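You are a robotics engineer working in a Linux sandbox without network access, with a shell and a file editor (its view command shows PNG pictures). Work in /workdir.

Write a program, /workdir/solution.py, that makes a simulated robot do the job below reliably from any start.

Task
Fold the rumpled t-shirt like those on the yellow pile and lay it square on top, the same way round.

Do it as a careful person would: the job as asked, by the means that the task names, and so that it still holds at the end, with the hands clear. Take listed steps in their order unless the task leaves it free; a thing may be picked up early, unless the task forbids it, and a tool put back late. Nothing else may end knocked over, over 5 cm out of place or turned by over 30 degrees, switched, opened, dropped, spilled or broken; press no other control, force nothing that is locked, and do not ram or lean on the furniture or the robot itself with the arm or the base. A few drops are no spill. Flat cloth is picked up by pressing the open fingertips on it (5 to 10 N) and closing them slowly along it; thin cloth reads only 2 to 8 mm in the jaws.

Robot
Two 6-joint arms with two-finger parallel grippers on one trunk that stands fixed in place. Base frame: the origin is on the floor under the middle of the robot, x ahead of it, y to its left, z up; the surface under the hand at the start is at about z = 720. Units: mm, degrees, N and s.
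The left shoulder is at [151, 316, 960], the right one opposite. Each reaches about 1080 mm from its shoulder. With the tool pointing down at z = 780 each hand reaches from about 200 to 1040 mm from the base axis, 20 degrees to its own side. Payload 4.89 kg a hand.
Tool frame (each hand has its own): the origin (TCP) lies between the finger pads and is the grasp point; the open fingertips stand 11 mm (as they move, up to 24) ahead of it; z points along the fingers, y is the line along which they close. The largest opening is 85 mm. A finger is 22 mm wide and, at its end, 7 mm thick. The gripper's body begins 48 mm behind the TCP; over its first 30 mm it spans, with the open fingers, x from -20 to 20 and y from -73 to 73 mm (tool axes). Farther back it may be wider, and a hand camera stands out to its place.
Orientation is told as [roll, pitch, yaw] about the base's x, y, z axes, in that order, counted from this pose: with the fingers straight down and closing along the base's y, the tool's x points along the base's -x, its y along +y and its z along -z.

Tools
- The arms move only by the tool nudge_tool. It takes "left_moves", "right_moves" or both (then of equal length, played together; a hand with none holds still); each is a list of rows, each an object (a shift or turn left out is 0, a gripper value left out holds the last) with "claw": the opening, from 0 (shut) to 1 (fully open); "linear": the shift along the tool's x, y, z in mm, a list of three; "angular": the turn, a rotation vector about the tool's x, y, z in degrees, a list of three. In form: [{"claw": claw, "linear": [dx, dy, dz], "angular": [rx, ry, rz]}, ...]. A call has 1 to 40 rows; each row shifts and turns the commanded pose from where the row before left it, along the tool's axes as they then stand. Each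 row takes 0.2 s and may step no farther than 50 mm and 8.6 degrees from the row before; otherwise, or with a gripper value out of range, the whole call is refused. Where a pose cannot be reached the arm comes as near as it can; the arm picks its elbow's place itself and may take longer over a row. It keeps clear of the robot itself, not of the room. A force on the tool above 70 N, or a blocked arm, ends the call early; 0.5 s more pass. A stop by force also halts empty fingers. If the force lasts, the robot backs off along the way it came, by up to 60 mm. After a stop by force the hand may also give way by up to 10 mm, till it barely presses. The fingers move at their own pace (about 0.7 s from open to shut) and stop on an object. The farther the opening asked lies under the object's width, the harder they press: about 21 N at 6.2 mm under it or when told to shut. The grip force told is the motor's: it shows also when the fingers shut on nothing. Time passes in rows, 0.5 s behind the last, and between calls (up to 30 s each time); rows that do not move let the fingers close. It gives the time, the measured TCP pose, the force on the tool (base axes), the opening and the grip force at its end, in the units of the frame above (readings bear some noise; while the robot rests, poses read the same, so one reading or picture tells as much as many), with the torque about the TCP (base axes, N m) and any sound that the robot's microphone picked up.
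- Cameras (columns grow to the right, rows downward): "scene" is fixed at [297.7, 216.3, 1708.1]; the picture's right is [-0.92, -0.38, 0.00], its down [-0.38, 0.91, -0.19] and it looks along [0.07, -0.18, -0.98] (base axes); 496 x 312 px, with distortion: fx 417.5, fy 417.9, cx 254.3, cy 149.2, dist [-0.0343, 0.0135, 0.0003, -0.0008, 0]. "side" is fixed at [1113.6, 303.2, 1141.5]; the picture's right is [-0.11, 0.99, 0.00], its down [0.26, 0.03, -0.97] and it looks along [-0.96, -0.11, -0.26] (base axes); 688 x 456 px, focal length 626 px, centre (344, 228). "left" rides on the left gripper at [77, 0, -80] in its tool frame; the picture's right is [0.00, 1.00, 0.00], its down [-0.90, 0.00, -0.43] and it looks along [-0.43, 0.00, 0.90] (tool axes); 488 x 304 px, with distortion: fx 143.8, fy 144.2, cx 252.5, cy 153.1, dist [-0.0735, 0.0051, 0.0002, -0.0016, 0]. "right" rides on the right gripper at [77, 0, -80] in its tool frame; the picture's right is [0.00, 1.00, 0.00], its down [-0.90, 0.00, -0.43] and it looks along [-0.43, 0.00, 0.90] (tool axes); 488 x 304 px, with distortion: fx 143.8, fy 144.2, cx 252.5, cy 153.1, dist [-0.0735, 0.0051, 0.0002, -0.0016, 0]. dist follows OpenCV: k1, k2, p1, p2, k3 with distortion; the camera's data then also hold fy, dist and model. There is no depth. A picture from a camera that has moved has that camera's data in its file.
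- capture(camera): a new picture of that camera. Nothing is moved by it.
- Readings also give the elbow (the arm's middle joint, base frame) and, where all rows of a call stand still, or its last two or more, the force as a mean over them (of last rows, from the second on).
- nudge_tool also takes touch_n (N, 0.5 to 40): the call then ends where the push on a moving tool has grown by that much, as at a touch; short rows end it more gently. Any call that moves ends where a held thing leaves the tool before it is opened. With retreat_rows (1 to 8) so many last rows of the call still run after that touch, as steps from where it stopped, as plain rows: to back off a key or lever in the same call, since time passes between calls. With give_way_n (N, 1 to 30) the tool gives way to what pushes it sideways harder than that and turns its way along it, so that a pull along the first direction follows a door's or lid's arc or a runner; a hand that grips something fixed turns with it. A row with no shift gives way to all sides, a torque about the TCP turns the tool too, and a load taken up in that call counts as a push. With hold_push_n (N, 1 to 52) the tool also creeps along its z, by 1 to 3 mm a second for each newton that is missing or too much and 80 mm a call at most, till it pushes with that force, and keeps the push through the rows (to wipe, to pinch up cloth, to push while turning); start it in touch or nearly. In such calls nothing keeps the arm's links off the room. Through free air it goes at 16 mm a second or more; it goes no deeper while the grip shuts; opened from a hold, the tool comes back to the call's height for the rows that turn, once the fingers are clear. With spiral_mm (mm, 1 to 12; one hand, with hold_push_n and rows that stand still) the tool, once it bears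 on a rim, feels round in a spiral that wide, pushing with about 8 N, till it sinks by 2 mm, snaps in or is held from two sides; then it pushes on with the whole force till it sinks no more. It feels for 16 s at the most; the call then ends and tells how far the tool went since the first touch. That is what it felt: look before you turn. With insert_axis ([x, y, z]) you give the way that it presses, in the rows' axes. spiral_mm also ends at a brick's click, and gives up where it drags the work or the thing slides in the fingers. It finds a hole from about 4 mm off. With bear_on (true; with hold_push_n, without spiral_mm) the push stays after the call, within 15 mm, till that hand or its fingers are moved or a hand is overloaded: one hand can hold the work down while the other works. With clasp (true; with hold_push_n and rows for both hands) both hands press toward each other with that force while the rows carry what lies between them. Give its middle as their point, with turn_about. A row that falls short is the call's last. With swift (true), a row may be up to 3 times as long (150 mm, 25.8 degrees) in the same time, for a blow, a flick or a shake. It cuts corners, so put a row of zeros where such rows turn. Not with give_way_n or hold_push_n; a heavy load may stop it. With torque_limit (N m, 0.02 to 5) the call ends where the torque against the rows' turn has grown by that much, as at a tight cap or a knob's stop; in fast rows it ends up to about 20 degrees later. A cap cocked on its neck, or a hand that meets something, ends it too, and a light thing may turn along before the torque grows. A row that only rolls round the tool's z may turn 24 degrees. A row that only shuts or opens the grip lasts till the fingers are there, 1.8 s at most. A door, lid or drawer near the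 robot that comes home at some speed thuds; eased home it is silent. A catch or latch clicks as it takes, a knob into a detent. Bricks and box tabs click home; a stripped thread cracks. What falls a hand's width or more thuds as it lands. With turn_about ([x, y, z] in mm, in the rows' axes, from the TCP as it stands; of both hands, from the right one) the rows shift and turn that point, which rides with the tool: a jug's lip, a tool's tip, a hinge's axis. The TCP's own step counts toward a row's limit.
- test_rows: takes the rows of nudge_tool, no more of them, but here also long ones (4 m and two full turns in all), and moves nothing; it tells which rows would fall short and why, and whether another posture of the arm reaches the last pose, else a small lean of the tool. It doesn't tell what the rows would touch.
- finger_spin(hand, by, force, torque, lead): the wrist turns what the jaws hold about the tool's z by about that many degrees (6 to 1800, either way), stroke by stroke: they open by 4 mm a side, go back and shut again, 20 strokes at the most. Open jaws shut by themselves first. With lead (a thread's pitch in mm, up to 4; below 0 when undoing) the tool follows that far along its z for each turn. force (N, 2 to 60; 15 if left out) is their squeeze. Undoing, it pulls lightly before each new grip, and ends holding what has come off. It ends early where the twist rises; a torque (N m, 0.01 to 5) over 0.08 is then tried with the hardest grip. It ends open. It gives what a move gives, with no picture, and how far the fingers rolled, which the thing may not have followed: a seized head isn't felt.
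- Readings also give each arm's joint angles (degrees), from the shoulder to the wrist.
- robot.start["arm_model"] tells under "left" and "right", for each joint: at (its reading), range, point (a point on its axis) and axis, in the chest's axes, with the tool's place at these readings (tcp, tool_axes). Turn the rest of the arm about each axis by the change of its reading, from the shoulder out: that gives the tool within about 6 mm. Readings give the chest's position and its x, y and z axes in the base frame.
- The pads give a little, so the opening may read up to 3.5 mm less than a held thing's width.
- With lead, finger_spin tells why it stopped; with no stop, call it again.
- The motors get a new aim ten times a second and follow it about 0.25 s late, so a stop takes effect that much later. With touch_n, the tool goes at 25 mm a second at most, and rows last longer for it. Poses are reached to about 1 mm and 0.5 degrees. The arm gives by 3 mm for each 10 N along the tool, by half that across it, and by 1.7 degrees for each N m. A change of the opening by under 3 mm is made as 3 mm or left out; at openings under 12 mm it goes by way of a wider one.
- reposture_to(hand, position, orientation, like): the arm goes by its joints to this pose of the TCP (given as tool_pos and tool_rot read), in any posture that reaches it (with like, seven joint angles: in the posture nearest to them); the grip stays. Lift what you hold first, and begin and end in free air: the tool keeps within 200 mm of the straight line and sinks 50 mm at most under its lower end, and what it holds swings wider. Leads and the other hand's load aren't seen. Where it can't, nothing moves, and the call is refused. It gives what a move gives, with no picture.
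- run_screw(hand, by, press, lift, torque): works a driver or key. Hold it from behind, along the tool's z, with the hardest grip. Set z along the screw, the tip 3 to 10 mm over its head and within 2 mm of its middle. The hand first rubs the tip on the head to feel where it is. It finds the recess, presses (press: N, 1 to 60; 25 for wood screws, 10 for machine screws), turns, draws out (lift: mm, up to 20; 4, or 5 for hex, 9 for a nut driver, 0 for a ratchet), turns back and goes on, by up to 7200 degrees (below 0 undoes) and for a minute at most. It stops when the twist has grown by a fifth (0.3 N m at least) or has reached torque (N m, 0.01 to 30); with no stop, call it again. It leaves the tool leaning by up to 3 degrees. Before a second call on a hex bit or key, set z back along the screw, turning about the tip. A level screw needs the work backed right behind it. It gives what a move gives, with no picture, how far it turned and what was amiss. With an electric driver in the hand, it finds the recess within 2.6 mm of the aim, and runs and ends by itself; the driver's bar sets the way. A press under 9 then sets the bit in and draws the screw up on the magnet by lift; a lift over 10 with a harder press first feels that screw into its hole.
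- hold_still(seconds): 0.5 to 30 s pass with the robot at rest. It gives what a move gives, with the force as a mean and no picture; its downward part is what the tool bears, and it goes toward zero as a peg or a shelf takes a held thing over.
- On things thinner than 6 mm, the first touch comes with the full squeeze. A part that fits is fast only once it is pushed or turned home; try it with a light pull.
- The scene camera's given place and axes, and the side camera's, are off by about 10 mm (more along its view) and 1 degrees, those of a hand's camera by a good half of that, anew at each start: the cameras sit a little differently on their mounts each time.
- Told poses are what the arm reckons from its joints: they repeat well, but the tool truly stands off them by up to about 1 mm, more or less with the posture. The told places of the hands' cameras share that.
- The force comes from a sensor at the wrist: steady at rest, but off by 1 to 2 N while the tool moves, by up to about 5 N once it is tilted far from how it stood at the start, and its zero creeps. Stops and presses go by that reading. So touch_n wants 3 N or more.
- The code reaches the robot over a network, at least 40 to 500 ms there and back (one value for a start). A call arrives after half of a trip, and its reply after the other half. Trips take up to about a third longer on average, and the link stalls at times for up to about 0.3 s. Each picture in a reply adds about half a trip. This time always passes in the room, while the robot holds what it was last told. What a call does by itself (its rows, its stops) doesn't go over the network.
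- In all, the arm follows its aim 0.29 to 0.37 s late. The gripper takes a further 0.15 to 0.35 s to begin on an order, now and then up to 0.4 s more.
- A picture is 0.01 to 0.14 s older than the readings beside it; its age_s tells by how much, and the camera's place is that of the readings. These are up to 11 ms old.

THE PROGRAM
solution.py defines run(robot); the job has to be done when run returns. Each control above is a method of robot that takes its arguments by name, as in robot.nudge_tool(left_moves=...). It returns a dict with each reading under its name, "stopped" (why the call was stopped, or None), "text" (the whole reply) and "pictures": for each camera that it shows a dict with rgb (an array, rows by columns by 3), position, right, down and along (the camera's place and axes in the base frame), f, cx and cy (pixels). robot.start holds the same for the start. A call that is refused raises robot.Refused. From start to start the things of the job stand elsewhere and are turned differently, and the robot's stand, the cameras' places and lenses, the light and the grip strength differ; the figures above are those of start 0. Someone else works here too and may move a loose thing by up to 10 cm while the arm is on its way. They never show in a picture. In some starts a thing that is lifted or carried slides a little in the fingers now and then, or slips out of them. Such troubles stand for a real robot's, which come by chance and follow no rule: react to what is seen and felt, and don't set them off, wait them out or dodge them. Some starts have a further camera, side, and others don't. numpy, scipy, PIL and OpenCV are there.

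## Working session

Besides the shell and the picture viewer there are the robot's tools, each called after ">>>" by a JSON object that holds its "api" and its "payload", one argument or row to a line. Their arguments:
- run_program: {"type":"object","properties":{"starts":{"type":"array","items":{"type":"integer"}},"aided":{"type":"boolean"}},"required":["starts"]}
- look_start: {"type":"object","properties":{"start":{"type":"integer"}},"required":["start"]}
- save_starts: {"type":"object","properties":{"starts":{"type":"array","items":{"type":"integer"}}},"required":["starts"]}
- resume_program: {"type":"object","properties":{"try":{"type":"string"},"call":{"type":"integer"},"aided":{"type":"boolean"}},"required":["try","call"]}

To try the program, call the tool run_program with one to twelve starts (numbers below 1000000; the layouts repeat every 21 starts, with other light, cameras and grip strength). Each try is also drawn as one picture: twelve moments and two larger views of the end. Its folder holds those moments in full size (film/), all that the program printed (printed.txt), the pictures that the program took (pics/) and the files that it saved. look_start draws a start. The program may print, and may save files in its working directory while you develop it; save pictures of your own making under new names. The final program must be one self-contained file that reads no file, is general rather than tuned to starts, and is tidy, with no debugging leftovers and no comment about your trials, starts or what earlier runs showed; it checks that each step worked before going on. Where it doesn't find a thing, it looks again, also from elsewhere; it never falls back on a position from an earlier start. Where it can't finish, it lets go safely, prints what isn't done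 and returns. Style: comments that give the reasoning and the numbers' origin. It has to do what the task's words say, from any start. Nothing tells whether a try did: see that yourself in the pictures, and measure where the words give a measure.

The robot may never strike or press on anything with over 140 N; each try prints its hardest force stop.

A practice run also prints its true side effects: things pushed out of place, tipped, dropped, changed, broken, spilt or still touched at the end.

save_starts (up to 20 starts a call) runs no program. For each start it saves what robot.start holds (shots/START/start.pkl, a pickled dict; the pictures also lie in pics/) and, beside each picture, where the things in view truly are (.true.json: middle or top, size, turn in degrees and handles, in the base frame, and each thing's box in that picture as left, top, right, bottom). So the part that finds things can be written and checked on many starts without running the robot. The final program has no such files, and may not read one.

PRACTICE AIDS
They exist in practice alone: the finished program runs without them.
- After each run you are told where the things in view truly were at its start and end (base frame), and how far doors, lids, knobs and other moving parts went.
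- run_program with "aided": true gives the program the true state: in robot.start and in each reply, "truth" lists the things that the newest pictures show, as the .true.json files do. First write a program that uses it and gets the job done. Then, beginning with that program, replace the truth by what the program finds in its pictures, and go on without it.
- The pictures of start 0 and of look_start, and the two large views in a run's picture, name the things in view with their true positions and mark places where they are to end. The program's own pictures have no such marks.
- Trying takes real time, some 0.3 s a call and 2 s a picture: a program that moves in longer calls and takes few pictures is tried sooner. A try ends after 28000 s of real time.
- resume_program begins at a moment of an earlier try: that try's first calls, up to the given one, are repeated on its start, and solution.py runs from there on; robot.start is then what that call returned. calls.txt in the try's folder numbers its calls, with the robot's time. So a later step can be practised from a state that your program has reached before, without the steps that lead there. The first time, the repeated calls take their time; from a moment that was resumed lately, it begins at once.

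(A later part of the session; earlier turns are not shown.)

```bash
cd /workdir && cat src/d_job.py
```

```text
# ---------------------------------------------------------------- the job

TUNE = dict(shoulders=20, hem=20, land=0, land_z=20, wipe=15)

TIME_LIMIT = 400
PINCH_Z = TABLE_Z + 4      # the pressing does the last millimetres
SHARED_SPOT = vec(540, 0)  # the middle of what both upright tools reach
BITE = 28                  # a pinch this wide holds well and leaves no lasting roll
BRUSH = 30                 # the way that an opened finger brushes on over a pinched edge


def footprint(*half):
    """Points all along an outline, given by its left half."""
    corners = np.array(half + tuple((u, -v) for u, v in reversed(half)), float)
    return np.concatenate([np.linspace(a, b, 5)[:-1] for a, b in zip(corners, np.roll(corners, -1, 0))])


# The table that the shirt and the hands need in laying it down; u runs from the hands the way they went.
TRAILED = footprint((-20, 20), (-200, 90), (-420, 90), (-490, 40))
WIDE_LAID = footprint((25, 295), (-90, 295), (-200, 190), (-375, 175))
SLEEVES_LAID = footprint((25, 265), (-90, 265), (-200, 175), (-375, 175))
HEM_LAID = footprint((25, 180), (-150, 175), (-285, 220), (-355, 260), (-415, 170), (-460, 50))


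def edge_strokes(hold, stations):
    """Strokes for two hands that pinch an edge at the sides of the frame hold, closing along its u.

    Each station gives the edge's middle, its height, its turn since the pinch and the hands' span.
    """
    return [[Way(at_height(xy + side * span / 2 * leftward(toward(hold.angle + turn)), z), hold.angle + turn - 90)
             for xy, z, turn, span in stations] for side in (1, -1)]


def leant(strokes, direction, angles, shares):
    """The strokes with the fingertips swung one way: by an angle for each stroke, times a share for each waypoint."""
    return [[way._replace(lean=lean_to(direction, angle * share)) for way, share in zip(stroke, shares)]
            for stroke, angle in zip(strokes, angles)]


def part(tracks, first, last=None):
    return {h: track[first:last] for h, track in tracks.items()}


class Job:
    def __init__(self, robot):
        self.hands = Hands(robot)
        self.mounts = {h: np.zeros(6) for h in HANDS}
        self.table = self.pile = self.shirt_at = None
        self.misses = 0        # pinches in a row that took nothing

    # ------------------------------------------------------------ looking

    def picture(self, h):
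        return remounted(self.hands.capture(h), self.mounts[h])

    def viewpoint(self, point, z):
        """The pose that puts a hand's camera over a point, with the fingers out of its way.

        The camera sees from 22 degrees behind the tool's axis to the fingertips
        40 degrees before it; a lean of 10 degrees centres that range.
        """
        return Way(at_height(point + (68, 0), z - 116), 0.0, lean_to(vec(-1, 0), 10), claw=1.0)

    def view_over(self, point, z):
        h = "left" if point[1] > 0 else "right"
        base = self.hands.arms[h].base[:2]
        point = base + unit(point - base) * np.clip(np.linalg.norm(point - base), 260, 720)
        self.hands.travel({h: self.viewpoint(point, z), OTHER[h]: self.hands.parked(OTHER[h])})
        return self.picture(h)

    def views_of_print(self, middle):
        """A view from above, the height of the print there, and how sure that height is."""
        aside = self.view_over(middle + (0, 130), TABLE_Z + 360)
        above = self.view_over(middle, TABLE_Z + 360)
        return (above, *print_height(above, aside, middle))

    def survey(self, ahead=520):
        """Find the table, the cameras' errors, the pile and the rumpled shirt."""
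        views = [(h, self.hands.robot.start["pictures"][h]) for h in HANDS]
        # Other yaws and heights tell a camera's own error from the table's place.
        for x, y, z, yaw in ((40, 250, 1080, 0), (0, 250, 1060, -90), (0, 280, 1060, 70), (0, 230, 940, 0)):
            self.hands.travel({h: Way(vec(ahead + x, y * SIDE[h], z), yaw * SIDE[h], claw=1.0) for h in HANDS})
            views += [(h, self.hands.capture(h)) for h in HANDS]
        self.table = Table([view for _, view in views])
        self.mounts = self.table.calibrate(views)
        # Fingers and arms hide parts of each view, so the views vote; 40 mm is half a heap's height.
        tops = [top_view(remounted(view, self.mounts[h]), TABLE_Z + 40) for h, view in views]
        cloth, table = (sum(test(top).astype(int) for top in tops) for test in (is_cloth, is_table))
        things = patches(opened((cloth > table) & (self.table.inset_of(GRID) > 0), 15), 120 * 120)
        self.pile = self.find_pile(things)
        middles = [GRID[thing].mean(0) for thing in things]
        self.shirt_at = next((m for m in middles if self.pile.distance(m) > 0), SHARED_SPOT)

    def find_pile(self, things):
        """Look closely at each patch of cloth, the squarest first, till one is a printed pile."""
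        def squareness(thing):
            return thing.sum() * CELL ** 2 / np.prod(cv2.minAreaRect(GRID[thing].astype(np.float32))[1])

        for thing in sorted(things, key=squareness, reverse=True):
            middle = GRID[thing].mean(0)
            view, top, agreement = self.views_of_print(middle)
            pile = measure_pile(view, middle, top) if agreement > 0.6 else None
            if pile:
                return pile
        raise Setback("no pile in sight")

    def check_pile(self):
        """Measure the pile anew, as someone may have moved it."""
        for _ in range(3):
            near = self.pile.frame.origin
            pile = measure_pile(self.view_over(near, TABLE_Z + 360), near, self.pile.top)
            if not pile:
                return self.survey()
            self.pile = pile
            if np.linalg.norm(pile.frame.origin - near) < 30:
                return

    def clearance(self, points):
        """How far points lie from the table's edges and from the pile, which the hand's body must pass."""
        return np.minimum(self.table.inset_of(points), self.pile.distance(points) - 20)

    def loose_cloth(self, view, least_area, z=CLOTH_Z):
        image = top_view(view, z)
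        mask = opened(is_cloth(image), 3) & (self.table.inset_of(GRID) > 0) & ~self.pile.cover(view)
        return [Outline(patch, image) for patch in patches(mask, least_area)]

    def look(self, height=510, z=CLOTH_Z):
        """The shirt's outline from straight above; if it is not where it was, look all over the table."""
        middle = self.table.corners().mean(0)
        for spot in [self.shirt_at] + [middle + (corner - middle) / 2 for corner in self.table.corners()]:
            for _ in range(3):
                found = self.loose_cloth(self.view_over(spot, TABLE_Z + height), 80 * 80, z)
                if not found:
                    break
                self.shirt_at = (found[0].hull.min(0) + found[0].hull.max(0)) / 2
                if (abs(self.shirt_at - spot) < (45, 120)).all():
                    break
                spot = self.shirt_at
            if found:
                return found[0]
        raise Lost("no loose shirt in sight")

    def place(self, outline, angle, leeway=20, near=SHARED_SPOT):
        """A frame, turned about as asked, in which the outline lies on free table near a spot."""
        middles = near + np.mgrid[-120:121:10, -300:301:10].reshape(2, -1).T
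        centre = (outline.min(0) + outline.max(0)) / 2
        best, best_score = None, -np.inf
        for turn in range(-leeway, leeway + 1, 5):
            axes = Frame((0, 0), angle + turn)
            offsets = (outline - centre) @ np.array([axes.u, axes.v])
            free = self.clearance(middles[:, None] + offsets).min(1)
            scores = np.minimum(free, 45) - 0.8 * abs(turn) - 0.001 * (((middles - near) * (2, 1)) ** 2).sum(1)
            if scores.max() > best_score:
                best, best_score = Frame(middles[scores.argmax()] - axes.point(*centre), axes.angle), scores.max()
        return best

    # ------------------------------------------------------------ pinching

    def bite(self):
        """The width of the next pinch: wider after each miss."""
        return BITE + 8 * self.misses

    def inset(self):
        """How far inside an edge to pinch, so that the outer finger stands just on it."""
        return self.bite() / 2 + 2

    def take(self, choices, extra_width=0):
        """Pinch at the start of the best of several sets of strokes; gives the tracks that follow."""
        tracks, margin = self.hands.assign(choices)
        if margin < 5:
            raise Setback("the arms cannot reach the shirt")
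        try:
            self.hands.pinch({h: track[0] for h, track in tracks.items()}, self.bite() + extra_width)
        except Miss:
            self.misses = min(self.misses + 1, 3)
            raise
        self.misses = 0
        return part(tracks, 1)

    def take_tip(self, shirt, tip, pointing, z=PINCH_Z):
        """Pinch a tip of cloth with a free hand, the fingers on either side of it if they can be."""
        spot = at_height(shirt.inside(tip, self.bite()), z)
        self.take([[[Way(spot, pointing + turn)]] for turn in (0, 30, -30, 60, -60)], 6)

    def insist(self, step, *arguments):
        """Do a step that looks and then pinches; after a miss, look and pinch again."""
        for _ in range(2):
            try:
                return step(*arguments)
            except Miss:
                pass
        return step(*arguments)

    # ------------------------------------------------------------ spreading the shirt

    def flatten(self):
        """Work the shirt till it lies flat on its face with its collar towards the robot."""
        while self.hands.state["t"] < TIME_LIMIT:
            if self.hands.held:
                self.stretch_out()
            shirt = self.look()
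            hem = shirt.hem()
            sleeves = None if hem else shirt.sleeves()
            if hem and shirt.is_spread(hem) and not shirt.is_face_up(hem) and abs(wrap(hem.angle - 180)) < 45:
                return hem
            if hem:
                self.lay_by_hem(shirt, hem)
            elif sleeves:
                self.lay_by_sleeves(shirt, sleeves)
            else:
                self.take_by_an_end(shirt)
        raise Setback("the shirt is not spread out")

    def take_by_an_end(self, shirt):
        """Pinch a rumpled shirt where it sticks out most, and where there is room for the hand."""
        scores = (np.linalg.norm(shirt.hull - shirt.middle, axis=1) + 4 * np.minimum(self.clearance(shirt.hull), 50)
                  - np.maximum(np.linalg.norm(shirt.hull - SHARED_SPOT, axis=1) - 300, 0))
        tip = shirt.hull[scores.argmax()]
        self.take_tip(shirt, tip, bearing(tip - shirt.middle))

    def stretch_out(self):
        """From any hold, get two far ends of the shirt and lay it down by them.

        What hangs lowest is what lies farthest along the cloth. Taking that with
        the other hand, again and again, leads to both sleeves or to a sleeve and
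        the opposite hem corner: the only pairs that stretch beyond the sleeves' span.
        """
        hands = self.hands
        goal = self.place(WIDE_LAID, 0, 15)
        hang = goal.point(-400, 0)
        for _ in range(6):
            holder, = hands.held
            lane = self.place(TRAILED, 90 * SIDE[holder], 30)
            self.trail(holder, lane)
            self.insist(self.take_trailing_end, OTHER[holder], lane)
            span = min(hands.span(), SLEEVE_SPAN - 20)
            hands.move({h: [hands.shifted(h, z=max(0, 860 - hands.at[h].tip[2])),
                            Way(at_height(hang + SIDE[h] * span / 2 * goal.v, TABLE_Z + 385), -90 * SIDE[h])]
                        for h in HANDS})
            if hands.tauten(DIAGONAL - 10) > SLEEVE_SPAN + 10:
                return self.lay(goal, 330)
            # With the hands near each other, the end that is let go falls clear of the pile.
            hands.move(hands.spaced(280))
            hands.release([holder], 50 * SIDE[holder] * goal.v, 60, 20)
        raise Setback("no two far ends found")

    def trail(self, holder, lane):
        """Let the shirt hang from one hand and trail its end along the lane, under the other's camera."""
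        hands, free = self.hands, OTHER[holder]
        yaw, landing = -45 * SIDE[holder], lane.point(-440, 0)
        away = hands.parked(free)._replace(tip=vec(330, 620 * SIDE[free], 1060))
        self.shirt_at = lane.point(-220, 0)
        hands.move({holder: [hands.shifted(holder, z=max(0, 950 - hands.at[holder].tip[2])),
                             Way(at_height(self.shirt_at, TABLE_Z + 470), yaw),
                             Way(at_height(landing, TABLE_Z + DIAGONAL + 15), yaw),
                             Way(at_height(lane.origin, TABLE_Z + 220), yaw)],
                    free: [hands.parked(free), away, away, self.viewpoint(landing, TABLE_Z + 380)]})

    def take_trailing_end(self, h, lane):
        if self.misses:
            self.hands.travel({h: self.viewpoint(lane.point(-440, 0), TABLE_Z + 380)})
        for shirt in self.loose_cloth(self.picture(h), 40 * 40):
            tip = shirt.farthest(-lane.u)
            if abs(lane.local(tip)[1]) < 200 and lane.local(tip)[0] < -100:
                return self.take_tip(shirt, tip, lane.angle + 180)
        raise Setback("the shirt's end is not in sight")

    def lay(self, goal, length):
        """Lay the hanging shirt down, drawing the held edge to the goal and a little beyond its own length."""
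        hands = self.hands
        middle = (hands.at["left"].tip + hands.at["right"].tip) / 2
        # The hands start off level, so that the lowest end trails as it touches down.
        stations = [middle + at_height(100 * goal.u, -80), at_height(goal.origin, TABLE_Z + 6)]
        hands.move({h: [way._replace(tip=way.tip - middle + stations[0]), Way(way.tip - middle + stations[1], way.yaw)]
                    for h, way in hands.at.items()})
        hands.release(HANDS, BRUSH * goal.u)
        self.shirt_at = goal.point(-length / 2, 0)

    def relay(self, shirt, grips, length, outline, directions, extra_width, limit):
        """Lift the shirt by two points and lay it down anew, in the first of the ways that the arms can do.

        A direction is the way the hands go in laying, and whether that turns the shirt over.
        """
        middle, span = (grips[0] + grips[1]) / 2, np.linalg.norm(grips[0] - grips[1])
        normal = leftward(unit(grips[0] - grips[1]))
        hold = Frame(middle, bearing(normal * np.sign((middle - shirt.middle) @ normal)))
        for angle, over in directions:
            # Half a turn would cross the arms.
            if abs(wrap(angle + 180 * over - hold.angle)) > 140:
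                continue
            goal = self.place(outline, angle)
            turn = wrap(goal.angle + 180 * over - hold.angle)
            hang, top = goal.point(-length - 40, 0), length + 15
            stations = [(middle, PINCH_Z, 0, span)]
            stations += [(middle + (hang - middle) * way, TABLE_Z + top * rise, turn * turned, span - 6)
                         for way, rise, turned in ((0.3, 0.45, 0), (0.55, 0.75, 1 / 3), (0.8, 0.95, 2 / 3), (1, 1, 1))]
            stations += [(hang, TABLE_Z + top, turn, limit), (goal.origin, PINCH_Z, turn, limit)]
            # Where the shirt hangs to one side, the nearer wrist has to lean away from the other arm.
            outward = toward(180 + wrap(goal.angle) / 2)
            choices = [leant(edge_strokes(hold, stations), outward, leans, (0, 0, 0.4, 0.8, 1, 1, 0))
                       for leans in ((0, 0), (25, 0), (0, 25), (45, 0), (0, 45))]
            if self.hands.assign(choices)[1] > SAFE_MARGIN:
                self.hands.move(part(self.take(choices, extra_width), 0, -2))
                self.hands.tauten(limit)
                return self.lay(goal, length)
        self.take_by_an_end(shirt)

    def lay_by_sleeves(self, shirt, sleeves):
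        """Hanging from its sleeves the body falls open. Turning it over lets the collar flop on top."""
        body = bearing(shirt.middle - (sleeves[0] + sleeves[1]) / 2)
        angles = sorted((0, 180, 90, -90), key=lambda a: abs(wrap(a - body)) + 40 * (a % 180 != 0))
        self.relay(shirt, sleeves, 370, SLEEVES_LAID, [(a, True) for a in angles[:2]], 14, SLEEVE_SPAN + 10)

    def lay_by_hem(self, shirt, hem):
        """Hanging from its hem the shirt spreads fully; it may need a quarter turn on the way.

        The sleeves come to lie out when the shirt is turned over, so a quarter turn should end face up.
        """
        grips = [shirt.corner(hem, -1, side, self.inset(), 16) for side in (1, -1)]
        face_up = shirt.is_face_up(hem)
        directions = [(0, face_up)] + [(angle, over) for over in (not face_up, face_up) for angle in (90, -90)]
        self.relay(shirt, grips, BODY_LENGTH - 15, HEM_LAID, directions, 0, BODY_WIDTH + 10)

    # ------------------------------------------------------------ folding

    def fold(self, grips, direction, distances):
        """Carry the pinched places over by their distances, on arcs low enough not to pull the rest along."""
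        strokes = []
        for grip, distance in zip(grips, distances):
            stroke = [Way(at_height(grip, PINCH_Z), bearing(direction) - 90)]
            for phase in np.linspace(0, np.pi, 7)[1:]:
                xy = grip + direction * distance * (1 - np.cos(phase)) / 2
                z = TABLE_Z + 10 * phase / np.pi + 0.375 * distance * np.sin(phase)
                stroke.append(stroke[0]._replace(tip=at_height(xy, z)))
            strokes.append(stroke)
        self.hands.move(self.take([strokes]), step=35)
        self.hands.release(HANDS, BRUSH * direction)

    def fold_side(self, frame, side):
        """Fold one side in by its hem corner and its sleeve; the frame lies at the middle of the hem."""
        shirt = self.look()
        widths = self.pile.width - vec(TUNE["hem"], TUNE["shoulders"])
        lines = widths / 2
        if side < 0:
            edge, crookedness = shirt.side_edge(frame, 1)
            if crookedness > 15 or abs(frame.local(edge.point(240, 0))[1] - lines.mean()) > 25:
                raise Setback("the first side is not folded straight")
            frame = Frame(edge.point(0, -lines[0]), edge.angle - np.degrees((lines[1] - lines[0]) / 370))
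        grips = [shirt.corner(frame, -1, side, 18, self.inset()),
                 shirt.inside(shirt.farthest(side * frame.v + 0.35 * frame.u), 17 + self.bite())]
        self.fold(grips, -side * frame.v, [2 * (side * frame.local(grip)[1] - line) for grip, line in zip(grips, lines)])

    def fold_in_half(self, angle):
        """Bring the hem up to the collar."""
        shirt = self.look()
        strip = fit_box(shirt.points, Frame(shirt.middle, angle), CLOTH_Z)
        frame = strip.frame
        u, v = frame.local(shirt.hull).T
        if strip.length < BODY_LENGTH - 45 or strip.width < self.pile.width - 40 or 2 * abs(v).max() > self.pile.width + 15:
            raise Setback("the sides are not folded to the pile's width")
        grips = [shirt.corner(frame, -1, side, self.inset(), 24) for side in (1, -1)]
        # The collar's points stand 18 mm above the back of the neck.
        self.fold(grips, frame.u, [u.max() - 18 - strip.length / 2 - 2 * frame.local(grip)[0] for grip in grips])
        self.shirt_at = frame.point(strip.length / 4, 0)

    # ------------------------------------------------------------ onto the pile

    def stack(self, angle):
        """Lift the packet by its foot, hang it over the pile's collar edge and lower it face up."""
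        pile = self.pile
        shirt = self.look(330, TABLE_Z + 14)
        packet = fit_box(shirt.points, Frame(shirt.middle, angle), TABLE_Z + 28)
        if abs(packet.length - pile.length) > 30 or packet.distance(shirt.hull).max() > 22:
            raise Setback("the folded shirt is not square")
        grips = [shirt.corner(packet.frame, -1, side, self.inset(), 19) for side in (1, -1)]
        middle, span = (grips[0] + grips[1]) / 2, np.linalg.norm(grips[0] - grips[1])
        hold = Frame(middle, packet.frame.angle + 180)
        goal = Frame(pile.frame.origin, pile.frame.angle + 180)
        turn = wrap(pile.frame.angle - hold.angle)
        hanging = packet.length - 8
        high = pile.top + hanging + 20
        stations = [(middle, PINCH_Z, 0, span), (hold.point(-0.3 * hanging, 0), TABLE_Z + 0.6 * hanging, 0, span),
                    (hold.point(-0.7 * hanging, 0), high, 0, span), (goal.point(-pile.length / 2 - 25, 0), high, turn, span)]
        for slant in (97, 75, 55, 35, 15, 0):
            u, z = (hanging - 35 * min(1, slant / 55)) * toward(slant)
            stations.append((goal.point(u - packet.length / 2 + TUNE["land"], 0), pile.top + z + TUNE["land_z"], turn, span))
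        # The opened fingers rise from the foot and leave over the shirt.
        foot = stations[-1][0]
        stations += [(foot + TUNE["wipe"] * goal.u, pile.top + 55, turn, span), (pile.frame.origin, pile.top + 130, turn, span)]
        # Close to the robot the wrists may have to lean away from it, the left one first.
        shares = np.interp(range(len(stations)), (4, 7), (0, 1))
        tracks = self.take([leant(edge_strokes(hold, stations), goal.u, leans, shares)
                            for leans in ((0, 0), (15, 0), (22, 15), (30, 30))])
        self.hands.move(part(tracks, 0, 3), step=40)
        self.hands.move(part(tracks, 3, -2), step=25)
        self.hands.let_go(part(tracks, -2))

    def fault_on_pile(self):
        """What is wrong with the shirt on the pile, or None."""
        pile = self.pile
        view, height, agreement = self.views_of_print(pile.frame.origin)
        emblem, match = find_print(view, height, pile.frame, pile.frame.angle + np.arange(-12, 13, 2))
        along, across = pile.frame.local(emblem.origin) - PRINT_PLACE
        points = cloth_near(view, pile.frame.origin, pile.top + 10)
        beyond = np.inf if points is None else np.sort(pile.distance(points))[-10]
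        self.seen = (height - pile.top, agreement, match, along, across, wrap(emblem.angle - pile.frame.angle), beyond)
        if agreement > 0.6 and match > 0.7 and height < pile.top + 8:
            return MISSING
        if agreement < 0.6 or match < 0.7 or height > pile.top + 45:
            return "the shirt does not lie smooth and face up on the pile"
        if max(abs(along), abs(across), beyond) > 20 or abs(wrap(emblem.angle - pile.frame.angle)) > 8:
            return "the shirt does not lie square on the pile"
        return None

    def take_off_pile(self):
        """Pinch the shirt in the middle and lift it straight up, lest it drag the pile's top one along."""
        hands, pile = self.hands, self.pile
        # The pressing feels its way down from above the highest heap that a shirt makes.
        self.take([[[Way(at_height(pile.frame.point(50, 0), pile.top + 55), pile.frame.angle + turn)]] for turn in (0, 90)], 14)
        holder, = hands.held
        hands.move({holder: [hands.shifted(holder, z=440)]})

    # ------------------------------------------------------------ the whole

    def recover(self):
        """After a setback keep the shirt in one hand if it is in the air, else let it go."""
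        hands = self.hands
        raised = [h for h in hands.held if hands.has_cloth(h) and hands.at[h].tip[2] > TABLE_Z + 110]
        hands.held = set(sorted(raised, key=lambda h: self.clearance(hands.at[h].tip[:2]))[-1:])
        hands.send({h: [{"claw": 0.5}] for h in HANDS if h not in hands.held})
        with suppress(Setback):
            hands.back_off()
        hands.held = set(filter(hands.has_cloth, hands.held))

    def put_down(self):
        """Lower a shirt that hangs from one hand onto the free middle of the table."""
        hands = self.hands
        for holder in list(hands.held):
            lane = self.place(TRAILED, 90 * SIDE[holder], 30)
            with suppress(Setback):
                self.trail(holder, lane)
                hands.move({holder: [hands.shifted(holder, -120 * lane.u, -170)]})
                hands.release([holder])

    def attempt(self):
        """Spread, fold and stack the shirt; gives what is wrong with it then, or None."""
        try:
            hem = self.flatten()
        except Lost:
            return self.fault_on_pile()
        for side in (1, -1):
            self.insist(self.fold_side, hem, side)
        self.insist(self.fold_in_half, hem.angle)
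        self.check_pile()
        self.insist(self.stack, hem.angle)
        return self.fault_on_pile()

    def work(self):
        """Gives what is left undone, or None."""
        fault, setbacks = "the shirt is not folded", 0
        while self.hands.state["t"] < TIME_LIMIT and setbacks < 10:
            try:
                if not self.pile:
                    # Each further survey looks from elsewhere.
                    self.survey(520 + 90 * (setbacks % 3))
                fault = self.attempt()
                if not fault or fault == MISSING or self.hands.state["t"] > TIME_LIMIT - 250:
                    break
                self.insist(self.take_off_pile)
            except Setback as trouble:
                repeated, fault, setbacks = fault == str(trouble), str(trouble), setbacks + 1
                self.recover()
                if repeated:
                    self.put_down()
        return fault

    def leave(self):
        self.put_down()
        with suppress(Setback):
            self.hands.travel({h: self.hands.parked(h) for h in HANDS})


PRINT_PLACE = vec(-20, 8)
MISSING = "the shirt is neither on the table nor on the pile"


def run(robot):
    job = Job(robot)
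    fault = job.work()
    job.leave()
    print("Not done: " + fault if fault else "The shirt lies folded on the pile.")
```

```bash
cd /workdir && cat src/c_eye.py; cat dev/var.py dev/wrap.py build.sh v.py sumlog.py
```

```text
# ---------------------------------------------------------------- pictures

CELL = 2.0                 # of the top view; a hand camera resolves about 3 mm at the table
GRID = np.stack(np.meshgrid(np.arange(100, 1400, CELL), np.arange(-900, 900, CELL), indexing="ij"), -1)


def project(view, points):
    """Pixel places of base-frame points, with the lens's distortion."""
    c = (points - view["position"]) @ np.array([view["right"], view["down"], view["along"]]).T
    depth = np.maximum(c[..., 2], 1e-3)
    x, y = c[..., 0] / depth, c[..., 1] / depth
    k1, k2, p1, p2, k3 = view.get("dist", np.zeros(5))
    r2 = np.minimum(x * x + y * y, 100)
    radial = 1 + r2 * (k1 + r2 * (k2 + r2 * k3))
    column = view["f"] * (x * radial + 2 * p1 * x * y + p2 * (r2 + 2 * x * x)) + view["cx"]
    row = view.get("fy", view["f"]) * (y * radial + p1 * (r2 + 2 * y * y) + 2 * p2 * x * y) + view["cy"]
    return np.where((r2 < 9)[..., None], np.stack([column, row], -1), -1000.0)


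def on_plane(xy, z):
    return np.concatenate([xy, np.full(xy.shape[:-1] + (1,), z)], -1)


def sample(view, pixels):
    return cv2.remap(view["rgb"], pixels.astype(np.float32), None, cv2.INTER_CUBIC).astype(np.float32)


def top_view(view, z, places=GRID):
    """The picture as it falls on the level plane at height z."""
    return sample(view, project(view, on_plane(places, z)))


def remounted(view, error):
    """The view with its camera turned and shifted on the mount (camera axes)."""
    axes = np.array([view["right"], view["down"], view["along"]])
    right, down, along = Rotation.from_rotvec(error[:3], degrees=True).as_matrix().T @ axes
    return dict(view, right=right, down=down, along=along, position=view["position"] + error[3:] @ axes)


# Ratios of the colour channels hold in light and shade. The cloth has red 1.2 to
# 1.5 times green and blue under half of green; the table has red under 0.9 of green.

def is_cloth(rgb):
    r, g, b = np.moveaxis(rgb + 1, -1, 0)
    return (r > 1.06 * g) & (g > 0.56 * r) & (b < 0.64 * g) & (r > 30)


def is_table(rgb):
    r, g, b = np.moveaxis(rgb + 1, -1, 0)
    return (g > 1.06 * r) & (g > 0.93 * b) & (g > 30)


def ink(rgb):
    """0 on plain cloth, about 1 on the dark print, which is as blue as it is green."""
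    return np.clip(((rgb[..., 2] + 5) / (rgb[..., 1] + 5) - 0.5) / 0.4, 0, 1)


def patches(mask, least_area):
    """The mask's separate patches with their holes filled, largest first."""
    count, labels, stats, _ = cv2.connectedComponentsWithStats(mask.astype(np.uint8), connectivity=4)
    order = sorted(range(1, count), key=lambda i: -stats[i, 4])
    found = []
    for i in order:
        if stats[i, 4] * CELL ** 2 >= least_area:
            filled = np.zeros(mask.shape, np.uint8)
            contours, _ = cv2.findContours((labels == i).astype(np.uint8), cv2.RETR_EXTERNAL, cv2.CHAIN_APPROX_NONE)
            found.append(cv2.drawContours(filled, contours, -1, 1, -1) > 0)
    return found


def opened(mask, size):
    kernel = cv2.getStructuringElement(cv2.MORPH_ELLIPSE, (size, size))
    return cv2.morphologyEx(mask.astype(np.uint8), cv2.MORPH_OPEN, kernel) > 0


def polygon_mask(corners):
    """The cells inside the convex hull of some points."""
    cells = np.round((corners - GRID[0, 0]) / CELL)[:, ::-1].astype(np.int32)
    return cv2.fillConvexPoly(np.zeros(GRID.shape[:2], np.uint8), cv2.convexHull(cells), 1) > 0


class Table:
    """The green top as a rectangle: its turn, and its four edges in its own axes."""

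    def __init__(self, views):
        votes = sum(opened(is_table(top_view(v, TABLE_Z)), 5).astype(int) for v in views)
        tops = patches(votes > 0, 200 * 200)
        if not tops:
            raise Setback("no table in sight")
        points = GRID[tops[0]][::7]
        turn = cv2.minAreaRect(points.astype(np.float32))[2]
        self.angle = (turn + 45) % 90 - 45
        local = Frame((0, 0), self.angle).local(points)
        self.edges = np.concatenate([np.percentile(local, 0.3, 0), np.percentile(local, 99.7, 0)])

    def corners(self, inset=0):
        x0, y0, x1, y1 = self.edges + inset * vec(1, 1, -1, -1)
        frame = Frame((0, 0), self.angle)
        return np.array([frame.point(x, y) for x, y in ((x0, y0), (x1, y0), (x1, y1), (x0, y1))])

    def inset_of(self, points):
        """How far points lie inside the nearest edge."""
        local = Frame((0, 0), self.angle).local(points)
        return np.minimum(local - self.edges[:2], self.edges[2:] - local).min(-1)

    def edge_points(self, angle, edges, which, along, outward=0.0):
        """Points on the edges; which is 0 to 3 for the least x and y, then the greatest."""
        across = edges[which] + np.where(which < 2, -1, 1) * outward
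        x, y = np.where(which % 2 == 0, across, along), np.where(which % 2 == 0, along, across)
        frame = Frame((0, 0), angle)
        return on_plane(x[:, None] * frame.u + y[:, None] * frame.v, TABLE_Z)

    def find_edges(self, view, reach):
        """Where the green ends in a picture, looking up to reach pixels across each edge."""
        spans = [np.arange(self.edges[1 - k % 2] + 40, self.edges[3 - k % 2] - 40, 12) for k in range(4)]
        which, along = np.repeat(range(4), list(map(len, spans))), np.concatenate(spans)
        pixels = project(view, self.edge_points(self.angle, self.edges, which, along))
        tangent = project(view, self.edge_points(self.angle, self.edges, which, along + 1)) - pixels
        outward = project(view, self.edge_points(self.angle, self.edges, which, along, 1)) - pixels
        normal = tangent[:, ::-1] * (1, -1) / np.maximum(np.linalg.norm(tangent, axis=1), 1e-9)[:, None]
        scale = (normal * outward).sum(1)
        normal *= np.sign(scale)[:, None]
        offsets = np.arange(-reach - 3, reach + 3.01, 0.25)
        lines = pixels[:, None] + normal[:, None] * offsets[:, None]
        height, width = view["rgb"].shape[:2]
        usable = (abs(scale) > 0.12) & ((lines > 2) & (lines < (width - 3, height - 3))).all((1, 2))
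        colours = sample(view, lines)
        green = is_table(colours)
        found = []
        for i in np.flatnonzero(usable & green[:, :12].all(1) & ~green[:, -8:].any(1)):
            end = int(np.clip(np.argmin(green[i]), 12, len(offsets) - 13))
            inside, outside = colours[i, end - 12:end - 8].mean(0), colours[i, end + 8:end + 12].mean(0)
            change = outside - inside
            if is_cloth(outside) or np.linalg.norm(change) < 25:
                continue
            # The share of the way that still has the inner colour gives the edge within a pixel.
            share = np.clip((colours[i, end - 10:end + 11] - inside) @ change / (change @ change), 0, 1)
            place = offsets[end + 10] + 0.125 - 0.25 * share.sum()
            found.append((which[i], along[i], *(pixels[i] + place * normal[i]), *normal[i]))
        return np.array(found).reshape(-1, 6)

    def calibrate(self, views):
        """Fit the edges and both hand cameras' mounting errors to views from several poses.

        The told places are off by some 5 mm and half a degree, which makes up to
        12 mm at the table: too much to pinch a hem by its last 10 mm.
        """
        x = np.concatenate([np.zeros(12), [self.angle], self.edges])
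        spread = np.tile([0.6] * 3 + [6.0] * 3, 2)

        def mounts(x):
            return {"left": x[:6], "right": x[6:12]}

        def misses(x):
            parts = [x[:12] / spread, (x[13:] - self.edges) / 100]
            for (h, view), e in zip(views, seen):
                points = self.edge_points(x[12], x[13:], e[:, 0].astype(int), e[:, 1])
                # Neighbouring edge points share their errors, hence the light weight.
                parts.append(((project(remounted(view, mounts(x)[h]), points) - e[:, 2:4]) * e[:, 4:]).sum(1) / 0.8)
            return np.concatenate(parts)

        for reach in (9, 5, 2.5):
            seen = [self.find_edges(remounted(view, mounts(x)[h]), reach) for h, view in views]
            x = least_squares(misses, x, loss=table_loss, x_scale=np.r_[spread, 0.5, [5] * 4], max_nfev=25).x
            self.angle, self.edges = x[12], x[13:]
        return mounts(x)


def table_loss(squares):
    """Cauchy loss for edge points, as fingers and arms hide edges; plain for the 16 priors."""
    loss = np.array([np.log1p(squares), 1 / (1 + squares), -1 / (1 + squares) ** 2])
    loss[:, :16] = [squares[:16], np.ones(16), np.zeros(16)]
    return loss


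class Folded:
    """A folded shirt, such as the pile's top one: a frame at its middle, its size and its height."""

    def __init__(self, frame, length, width, top):
        self.frame, self.length, self.width, self.top = frame, length, width, top

    def corners(self, grown=0):
        return np.array([self.frame.point(a * (self.length / 2 + grown), b * (self.width / 2 + grown))
                         for a, b in ((1, 1), (1, -1), (-1, -1), (-1, 1))])

    def distance(self, points):
        beyond = abs(self.frame.local(points)) - (self.length / 2, self.width / 2)
        return np.linalg.norm(np.maximum(beyond, 0), axis=-1) + np.minimum(beyond.max(-1), 0)

    def cover(self, view, grown=12):
        """The cells of the table that the pile hides in a view."""
        eye = view["position"]
        foot = self.corners(grown)
        top = eye[:2] + (foot - eye[:2]) * (eye[2] - CLOTH_Z) / (eye[2] - self.top)
        return polygon_mask(np.concatenate([foot, top]))


def local_grid(frame, reach):
    steps = np.arange(-reach, reach + 1, CELL)
    u, v = np.meshgrid(steps, steps, indexing="ij")
    return u, v, frame.origin + u[..., None] * frame.u + v[..., None] * frame.v


def print_height(first, second, middle):
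    """The height at which two views of a print agree best."""
    places = local_grid(Frame(middle, 0), 80)[2]
    heights = np.arange(TABLE_Z, TABLE_Z + 160, 2)
    scores = []
    for z in heights:
        # The places slide along the first view's rays, so that they stay on the print.
        eye = first["position"]
        shifted = eye[:2] + (places - eye[:2]) * (eye[2] - z) / (eye[2] - CLOTH_Z)
        a, b = (top_view(view, z, shifted)[..., 0].ravel() for view in (first, second))
        scores.append(np.corrcoef(a, b)[0, 1] if min(a.std(), b.std()) > 1 else 0)
    return heights[np.argmax(scores)], max(scores)


def find_print(view, z, frame, angles):
    """The frame of the print near a frame's origin, trying these angles, and how well it matches.

    As seen on the pile, the print is a dark block of letters, 75 by 64 mm, with
    paler waves, 36 by 116 mm, on its side away from the collar.
    """
    u, v, _ = local_grid(frame, 74)
    pattern = ((abs(u - 22) < 37) & (abs(v) < 28 + 0.17 * u)) + 0.55 * ((abs(u + 43) < 18) & (abs(v) < 58))
    pattern = cv2.GaussianBlur(pattern.astype(np.float32), (0, 0), 2)
    best, best_match = None, -1
    for angle in angles:
        turned = Frame(frame.origin, wrap(angle))
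        red = top_view(view, z, local_grid(turned, 74 + 36)[2])[..., 0]
        _, match, _, (column, row) = cv2.minMaxLoc(cv2.matchTemplate(-red, pattern, cv2.TM_CCOEFF_NORMED))
        if match > best_match:
            best, best_match = Frame(turned.point(row * CELL - 36, column * CELL - 36), turned.angle), match
    return best, best_match


def cloth_near(view, near, z):
    """The points of the pile-sized patch of cloth that lies about there, if any."""
    for patch in patches(opened(is_cloth(top_view(view, z)), 3), 150 * 150):
        if np.linalg.norm(GRID[patch].mean(0) - near) < 160:
            return GRID[patch]
    return None


def measure_pile(view, near, top):
    """The pile in a view from above, or None if no printed rectangle lies there."""
    points = cloth_near(view, near, top - 8)      # its outline lies half a shirt's thickness lower
    if points is None:
        return None
    turn = cv2.minAreaRect(points.astype(np.float32))[2]
    emblem, match = find_print(view, top, Frame(points.mean(0), 0), turn + 90 * np.arange(4))
    pile = fit_box(points, Frame(points.mean(0), emblem.angle), top)
    return pile if match > 0.6 and 0.85 < len(points) * CELL ** 2 / (pile.length * pile.width) < 1.1 else None


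def edge_profile(local, axis, sign, places, width=10):
    """How far a patch reaches along one axis, in bands across the other."""
    reach = np.full(len(places), np.nan)
    for i, place in enumerate(places):
        band = local[abs(local[:, 1 - axis] - place) <= width / 2, axis] * sign
        if len(band):
            reach[i] = np.percentile(band, 100 * max(0, 1 - 0.25 * width / CELL / len(band))) + CELL / 2
    return sign * reach


def slope_of(places, values):
    """Median slope between points half the range apart: steady against a dent."""
    half = len(places) // 2
    return np.nanmedian((values[half:2 * half] - values[:half]) / (places[half:2 * half] - places[:half]))


def fit_box(points, frame, top):
    """The rectangle that is square to a folded shirt's sides and foot."""
    for _ in range(2):
        local = frame.local(points)
        low, high = np.percentile(local, 1, 0), np.percentile(local, 99, 0)
        us, vs = (np.linspace(low[k] + 30, high[k] - 30, 16) for k in (0, 1))
        sides = [edge_profile(local, 1, s, us) for s in (-1, 1)]
        ends = [edge_profile(local, 0, s, vs) for s in (-1, 1)]
        slope = (slope_of(us, sides[0]) + slope_of(us, sides[1]) - slope_of(vs, ends[0])) / 3
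        (v0, v1), (u0, u1) = np.nanmedian(sides, 1), np.nanmedian(ends, 1)
        frame = Frame(frame.point((u0 + u1) / 2, (v0 + v1) / 2), frame.angle + np.degrees(np.arctan(slope)))
    return Folded(frame, u1 - u0, v1 - v0, top)


class Outline:
    """The loose shirt as seen from above."""

    def __init__(self, mask, image):
        self.points = GRID[mask]
        self.area = len(self.points) * CELL ** 2
        self.red = image[..., 0]
        self.middle = self.points.mean(0)
        self.hull = cv2.convexHull(self.points.astype(np.float32))[:, 0].astype(float)
        # Letters cut by a fold leave notches in the mask; the outline's own blur looks like ink.
        inner = cv2.morphologyEx(mask.astype(np.uint8), cv2.MORPH_CLOSE, np.ones((15, 15), np.uint8))
        inner = (cv2.erode(inner, np.ones((7, 7), np.uint8)) > 0) & ~is_table(image)
        self.print_area = (inner & (ink(image) > 0.4)).sum() * CELL ** 2

    def inside(self, tip, radius=28):
        """The middle of the cloth round a point of the outline: a place to pinch."""
        return self.points[np.linalg.norm(self.points - tip, axis=1) < radius].mean(0)

    def farthest(self, direction):
        return self.hull[np.argmax(self.hull @ direction)]

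    def corner(self, frame, end, side, along, across):
        """The place that lies so far inside a corner; end and side are the signs of its u and v."""
        local = frame.local(self.points) * (end, side)
        u, v = local[np.argmax(local.sum(1))]
        u_edge = local[abs(local[:, 1] - (v - across)) < 9, 0].max() + CELL / 2
        v_edge = local[abs(local[:, 0] - (u - along)) < 9, 1].max() + CELL / 2
        return frame.point(end * (u_edge - along), side * (v_edge - across))

    def ends(self):
        gaps = np.linalg.norm(self.hull[:, None] - self.hull, axis=2)
        return self.hull[list(np.unravel_index(gaps.argmax(), gaps.shape))]

    def sleeves(self):
        """Both sleeves' tips, if the shirt lies folded along its diagonal.

        The free sleeve then stands some 280 mm off the fold, a third of the way
        from the hem corner; the other sleeve is the fold's far end.
        """
        a, b = self.ends()
        length = np.linalg.norm(b - a)
        along = unit(b - a)
        across = leftward(along) * np.sign((self.middle - a) @ leftward(along))
        depth = (self.points - a) @ across
        if length < DIAGONAL - 70 or not 200 < depth.max() < 350 or depth.min() < -70:
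            return None
        if (self.points[depth > depth.max() - 40].mean(0) - a) @ along > length / 2:
            a, b, along = b, a, -along
        free = self.farthest(across - 0.6 * along)
        if not SLEEVE_SPAN - 110 < np.linalg.norm(free - b) < SLEEVE_SPAN + 40:
            return None
        return self.inside(free, 34), self.inside(b, 40)

    def hem(self):
        """A frame at the middle of the hem, if the lower body lies open."""
        corners = cv2.approxPolyDP(self.hull.astype(np.float32), 8, True)[:, 0].astype(float)
        us, vs = np.arange(35, 200, 12.0), np.arange(-130, 131, 13.0)
        best, least = None, 9.0
        for a, b in itertools.combinations(corners, 2):
            if abs(np.linalg.norm(b - a) - BODY_WIDTH) > 45:
                continue
            inward = leftward(unit(b - a))
            frame = Frame((a + b) / 2, bearing(inward * np.sign((self.middle - a) @ inward)))
            if frame.local(self.hull)[:, 0].min() < -35:
                continue
            for _ in range(3):
                local = frame.local(self.points)
                right, left = (edge_profile(local, 1, s, us) for s in (-1, 1))
                foot = edge_profile(local, 0, -1, vs)
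                if np.isnan(np.r_[left, right, foot]).any():
                    break
                slope = (slope_of(us, left) + slope_of(us, right) - slope_of(vs, foot)) / 3
                frame = Frame(frame.point(np.median(foot), np.median(left + right) / 2 - slope * us.mean()),
                              frame.angle + np.degrees(np.arctan(slope)))
            else:
                width = np.median(left - right)
                miss = max(left.std(), right.std(), foot.std(), abs(width - BODY_WIDTH) / 4)
                if miss < least:
                    best, least = frame, miss
        return best

    def is_spread(self, hem):
        """Whether collar, shoulders and both sleeves lie out as well."""
        u, v = hem.local(self.points).T
        return (u.max() > BODY_LENGTH - 35 and min(v.max(), -v.min()) > SLEEVE_SPAN / 2 - 45
                and all((u[abs(v - side * 120) < 10] > BODY_LENGTH - 75).any() for side in (1, -1)))

    def is_face_up(self, hem):
        """The print covers 4000 square mm, unless the collar has flopped over.

        The flap then hides it on a shirt that lies face up, and on one that lies
        face down it shows the top row of letters as a dark stretch along the fold.
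        """
        if self.print_area > 1800:
            return True
        right, left = edge_profile(hem.local(self.points), 0, 1, (-70, 70), 30)
        if not min(right, left) < BODY_LENGTH - 70:
            return False
        v, depth = np.meshgrid(np.arange(-84, 85, 2.0), np.arange(6, 15, 2.0))
        u = (right + left) / 2 + (left - right) * v / 140 - depth
        cells = (hem.origin + u[..., None] * hem.u + v[..., None] * hem.v - GRID[0, 0]) / CELL
        red = ndimage.map_coordinates(self.red, np.moveaxis(cells, -1, 0), order=1)
        return red[abs(v) < 32].mean() > 0.88 * red[abs(v) > 54].mean()

    def side_edge(self, hem, side):
        """A frame that runs along one side from the hem, and how far that side is from straight."""
        local = hem.local(self.points)
        us = np.arange(25, 410, 16.0)
        edge = edge_profile(local, 1, side, us)
        slope = slope_of(us, edge)
        offset = np.nanmedian(edge - slope * us)
        frame = Frame(hem.point(0, offset), hem.angle + np.degrees(np.arctan(slope)))
        return frame, abs(np.nan_to_num(edge - slope * us - offset, nan=99)).max()

EXTRA=290
VARIANTS={}
for i,l in enumerate((11,12,15,16,17,18,20,0,3,6,10,13)):
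    VARIANTS[l]=(dict(shoulders=20,hem=20),dict(shoulders=14,hem=28))[i%2]|(dict(wipe=15),dict(wipe=0))[(i//2)%2]


# ======================= development wrapper =======================
import time as _time, pickle as _pickle, sys as _sys, traceback as _tb
_LOG=open('log.txt','a')
def log(*a): print(*a,file=_LOG,flush=True)
def _stack():
    f=_sys._getframe(2); names=[]
    while f:
        n=f.f_code.co_name
        if f.f_code.co_filename==_stack.__code__.co_filename and n not in('run','_run','send','<listcomp>','<dictcomp>','capture','picture','<lambda>','call','traced','<module>'): names.append(n)
        f=f.f_back
    return names[::-1]
def _i(a): return str(np.round(a).astype(int).tolist()).replace(' ','')
class Spy:
    def __init__(s,r):
        s.r=r; s.start=r.start; s.Refused=r.Refused; s.n=0; s.t0=_time.time(); s.truth=r.start.get('truth') or []; s.o=r.start; s.job=None
    def shirt(s):
        for t in s.truth:
            if t['name']=='tour t-shirt': return t
    def nudge_tool(s,**k):
        o=s.r.nudge_tool(**k); s.n+=1; s.o=o
        n=max(len(k.get(h+'_moves',[])) for h in HANDS)
        log(f"#{s.n} {'.'.join(_stack()[-3:])}[{n}] t={o['t']} w={_time.time()-s.t0:.0f}",(o.get('stopped') or '')[:60],*[f"{h[0]}:{_i(o[h+'_tool_pos'])}{_i(o[h+'_tool_rot'])} o{o[h+'_opening']} F{_i(o[h+'_contact_force'])}" for h in HANDS if h+'_moves' in k])
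        extra=[l[:200] for l in o['text'].split('\n') if not l.startswith(('stop','t:','left_','right_','chest','left joints','right joints','taken'))]
        if extra: log('    !!',extra)
        return o
    def capture(s,camera,tag=None):
        o=s.r.capture(camera=camera); s.n+=1; s.truth=o.get('truth') or []
        st=[n for n in _stack() if n not in('view_over','look','views_of_print','insist')]; tag=tag or (st[-1] if st else 'end'); t=s.shirt()
        log(f'#{s.n} LOOK {camera} {tag}',_i(np.array(t['own_corners']+[t['neck']])) if t else '',t['lies_open'] if t else '',t['top_z'] if t else '')
        p=o['pictures'][camera]
        _pickle.dump(dict(p=remounted(p,s.job.mounts[camera]) if camera in HANDS else p,truth=s.truth,table=s.job.table and (s.job.table.angle,s.job.table.edges),pile=s.job.pile and (s.job.pile.frame.origin,s.job.pile.frame.angle,s.job.pile.length,s.job.pile.width,s.job.pile.top),mounts=s.job.mounts),open(f'look_{s.n:03d}_{tag}_{camera}.pkl','wb'))
        return o
def _trace(cls,name,fmt=None):
    f=getattr(cls,name)
    def traced(self,*a,**k):
        try: r=f(self,*a,**k)
        except Setback as e:
            log(f'  <{name}> SETBACK',e); raise
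        if fmt: log(f'  <{name}>',fmt(self,r,*a))
        return r
    setattr(cls,name,traced)
_trace(Hands,'tauten',lambda s,r,*a:round(r))
_trace(Hands,'pinch')
_trace(Hands,'move')
_trace(Hands,'assign',lambda s,r,*a:(round(r[1]) if r[0] else None,r[0] and {h:(_i(t[0].tip),round(t[0].yaw),_i(t[-1].tip)) for h,t in r[0].items()}))
_trace(Job,'survey',lambda s,r,*a:(round(s.table.angle,1),_i(s.table.edges),{h:np.round(m,1).tolist() for h,m in s.mounts.items()},'pile',_i(s.pile.frame.origin),round(s.pile.frame.angle,1),round(s.pile.length),round(s.pile.width),s.pile.top))
_trace(Job,'place',lambda s,r,*a:(_i(r.origin),round(r.angle)))
_trace(Outline,'hem',lambda s,r:r and (_i(r.origin),round(r.angle,1),'spread',s.is_spread(r),'up',s.is_face_up(r),'ink',s.print_area,'area',s.area))
_trace(Outline,'sleeves',lambda s,r:r and _i(r))
_trace(Outline,'side_edge',lambda s,r,f,*a:(np.round(f.local(np.array([r[0].point(30,0),r[0].point(400,0)]))[:,1]).tolist(),round(r[1])))
_trace(Job,'check_pile',lambda s,r:(_i(s.pile.frame.origin),round(s.pile.frame.angle,1),round(s.pile.length),round(s.pile.width),s.pile.top))
_trace(Job,'fault_on_pile',lambda s,r:(r,'h,agree,match,along,across,angle,beyond',np.round(s.seen,2).tolist()))
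for _n in('fold_side','fold_in_half','stack','flatten','stretch_out','take'): _trace(Job,_n)
_fit=fit_box
def fit_box(points,frame,top):
    b=_fit(points,frame,top); l=b.frame.local(points); us=np.linspace(-b.length/2+25,b.length/2-45,4)
    log('  <box>',_i(b.frame.origin),round(b.frame.angle,1),round(b.length),round(b.width),'out',round(b.distance(points).max()),'widths',_i(np.nan_to_num(edge_profile(l,1,1,us)-edge_profile(l,1,-1,us))))
    return b
_HEAPS={374:0,443:1,391:2,361:3,527:4,449:5,413:6,353:7,467:8,375:9,363:10,399:11,394:12,400:13,370:14,423:15,397:16,373:17,421:18,478:19,479:20}
_run=run
def run(robot):
    spy=Spy(robot); t=spy.shirt()
    layout=t and _HEAPS.get(int(round(t['centre'][0])))
    TUNE.update(VARIANTS.get(layout,{})); log('layout',layout,TUNE); print(layout,VARIANTS.get(layout))
    init=Job.__init__
    def _init(self,r): init(self,r); spy.job=self
    Job.__init__=_init
    try:
        _run(spy)
        job=spy.job; c=job.pile.frame.origin
        log('PILE',[(_i(x['centre']),x['yaw']) for x in spy.truth if x['name'].startswith('folded')])
        if hasattr(job,'seen'):
            print(np.round(job.seen,2).tolist())
            job.hands.travel({'right':Way(at_height(c+(20,230),830),0.,lean_to(vec(0,-1),45),claw=1.)}); spy.capture('right','oblique')
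            if job.hands.state['t']<EXTRA:
                job.insist(job.take_off_pile); job.stretch_out(); job.look(); job.check_pile()
                log('PILE',[(_i(x['centre']),x['yaw']) for x in spy.truth if x['name'].startswith('folded')])
    except Exception:
        log(_tb.format_exc()); print(_tb.format_exc()[-400:])
#!/bin/bash
cd /workdir
if [ "$1" = final ]; then cat src/a_head.py src/b_arm.py src/c_eye.py src/d_job.py > solution.py
else cat src/a_head.py src/b_arm.py src/c_eye.py src/d_job.py dev/var.py dev/wrap.py > solution.py; fi
python3 -c "import ast;ast.parse(open('solution.py').read())" && wc -l solution.py
# usage: v.py out cols scale mode files...   mode: o (ortho) | raw | z (zoom on shirt) | p (zoom on pile)
import sys,pickle,cv2,numpy as np
exec(''.join(open('/workdir/src/'+f).read() for f in('a_head.py','b_arm.py','c_eye.py')))
from mont import mont
out,cols,scale,mode=sys.argv[1],int(sys.argv[2]),float(sys.argv[3]),sys.argv[4]
ims=[];labs=[]
for f in sys.argv[5:]:
    d=pickle.load(open(f,'rb'));p=d['p']
    t=[x for x in d.get('truth') or [] if x['name']=='tour t-shirt']
    pts=np.array(t[0]['own_corners']+[t[0]['neck']]) if t else []
    if mode=='raw':
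        im=p['rgb'][...,::-1].copy(); uv=project(p,pts) if len(pts) else []
    else:
        z=722;c=vec(560,20);r=(380,480);res=2
        if mode=='z': c=vec(*t[0]['centre'][:2]) if t else c; r=(290,290); res=1.5
        if mode=='p': c=d['pile'][0]; r=(190,190); res=1; z=790
        X,Y=np.meshgrid(np.arange(c[0]+r[0],c[0]-r[0],-res),np.arange(c[1]+r[1],c[1]-r[1],-res),indexing='ij')
        im=top_view(p,z,np.stack([X,Y],-1)).clip(0,255).astype(np.uint8)[...,::-1].copy()
        px=lambda q:((Y[0,0]-q[1])/res,(X[0,0]-q[0])/res)
        uv=[px(q) for q in pts]
        if mode=='p':
            P=Folded(Frame(*d['pile'][:2]),*d['pile'][2:]); cv2.polylines(im,[np.array([px(q) for q in P.corners()],np.int32)],True,(0,0,255),1)
    for q,n in zip(uv,'HHSSN'): cv2.putText(im,n,(int(q[0])-4,int(q[1])+4),0,0.4,(255,0,0),1)
    ims.append(im);labs.append(f.replace('runs/','').replace('start','s').replace('.pkl','').replace('look_','').replace('_left','').replace('_right',''))
cv2.imwrite(out,mont(ims,cols,scale,labs))
import sys,re
for f in sys.argv[1:]:
    out=[];last=None;t=0;n=0
    for l in open(f+'/log.txt'):
        m=re.match(r'#(\d+) (\S+)\[\d+\] t=([\d.]+)',l)
        if m: t=int(float(m[3]));n=m[1]
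        x=None
        if '<tauten>' in l: x='T'+l.split()[1]
        elif 'SETBACK' in l: x=f'!{n}@{t}:'+l.split('SETBACK')[1].strip()[:70]
        elif '<hem> (' in l: x='HEM(%s,%s)'%('S' if re.search(r"'spread', (np\.)?True",l) else '-','up' if re.search(r"'up', (np\.)?True",l) else 'dn')+f'@{t}'
        elif '<sleeves> [' in l: x='SL'
        elif '<sleeves> None' in l: x='?'
        elif 'LOOK' in l and l.split()[3] not in('flatten','survey','find_pile','take_lowest'): x=l.split()[3]
        if x and x!=last: out.append(x)
        if x: last=x
    print(f.split('start')[1],' '.join(out)[:700],f'END@{t}')
```

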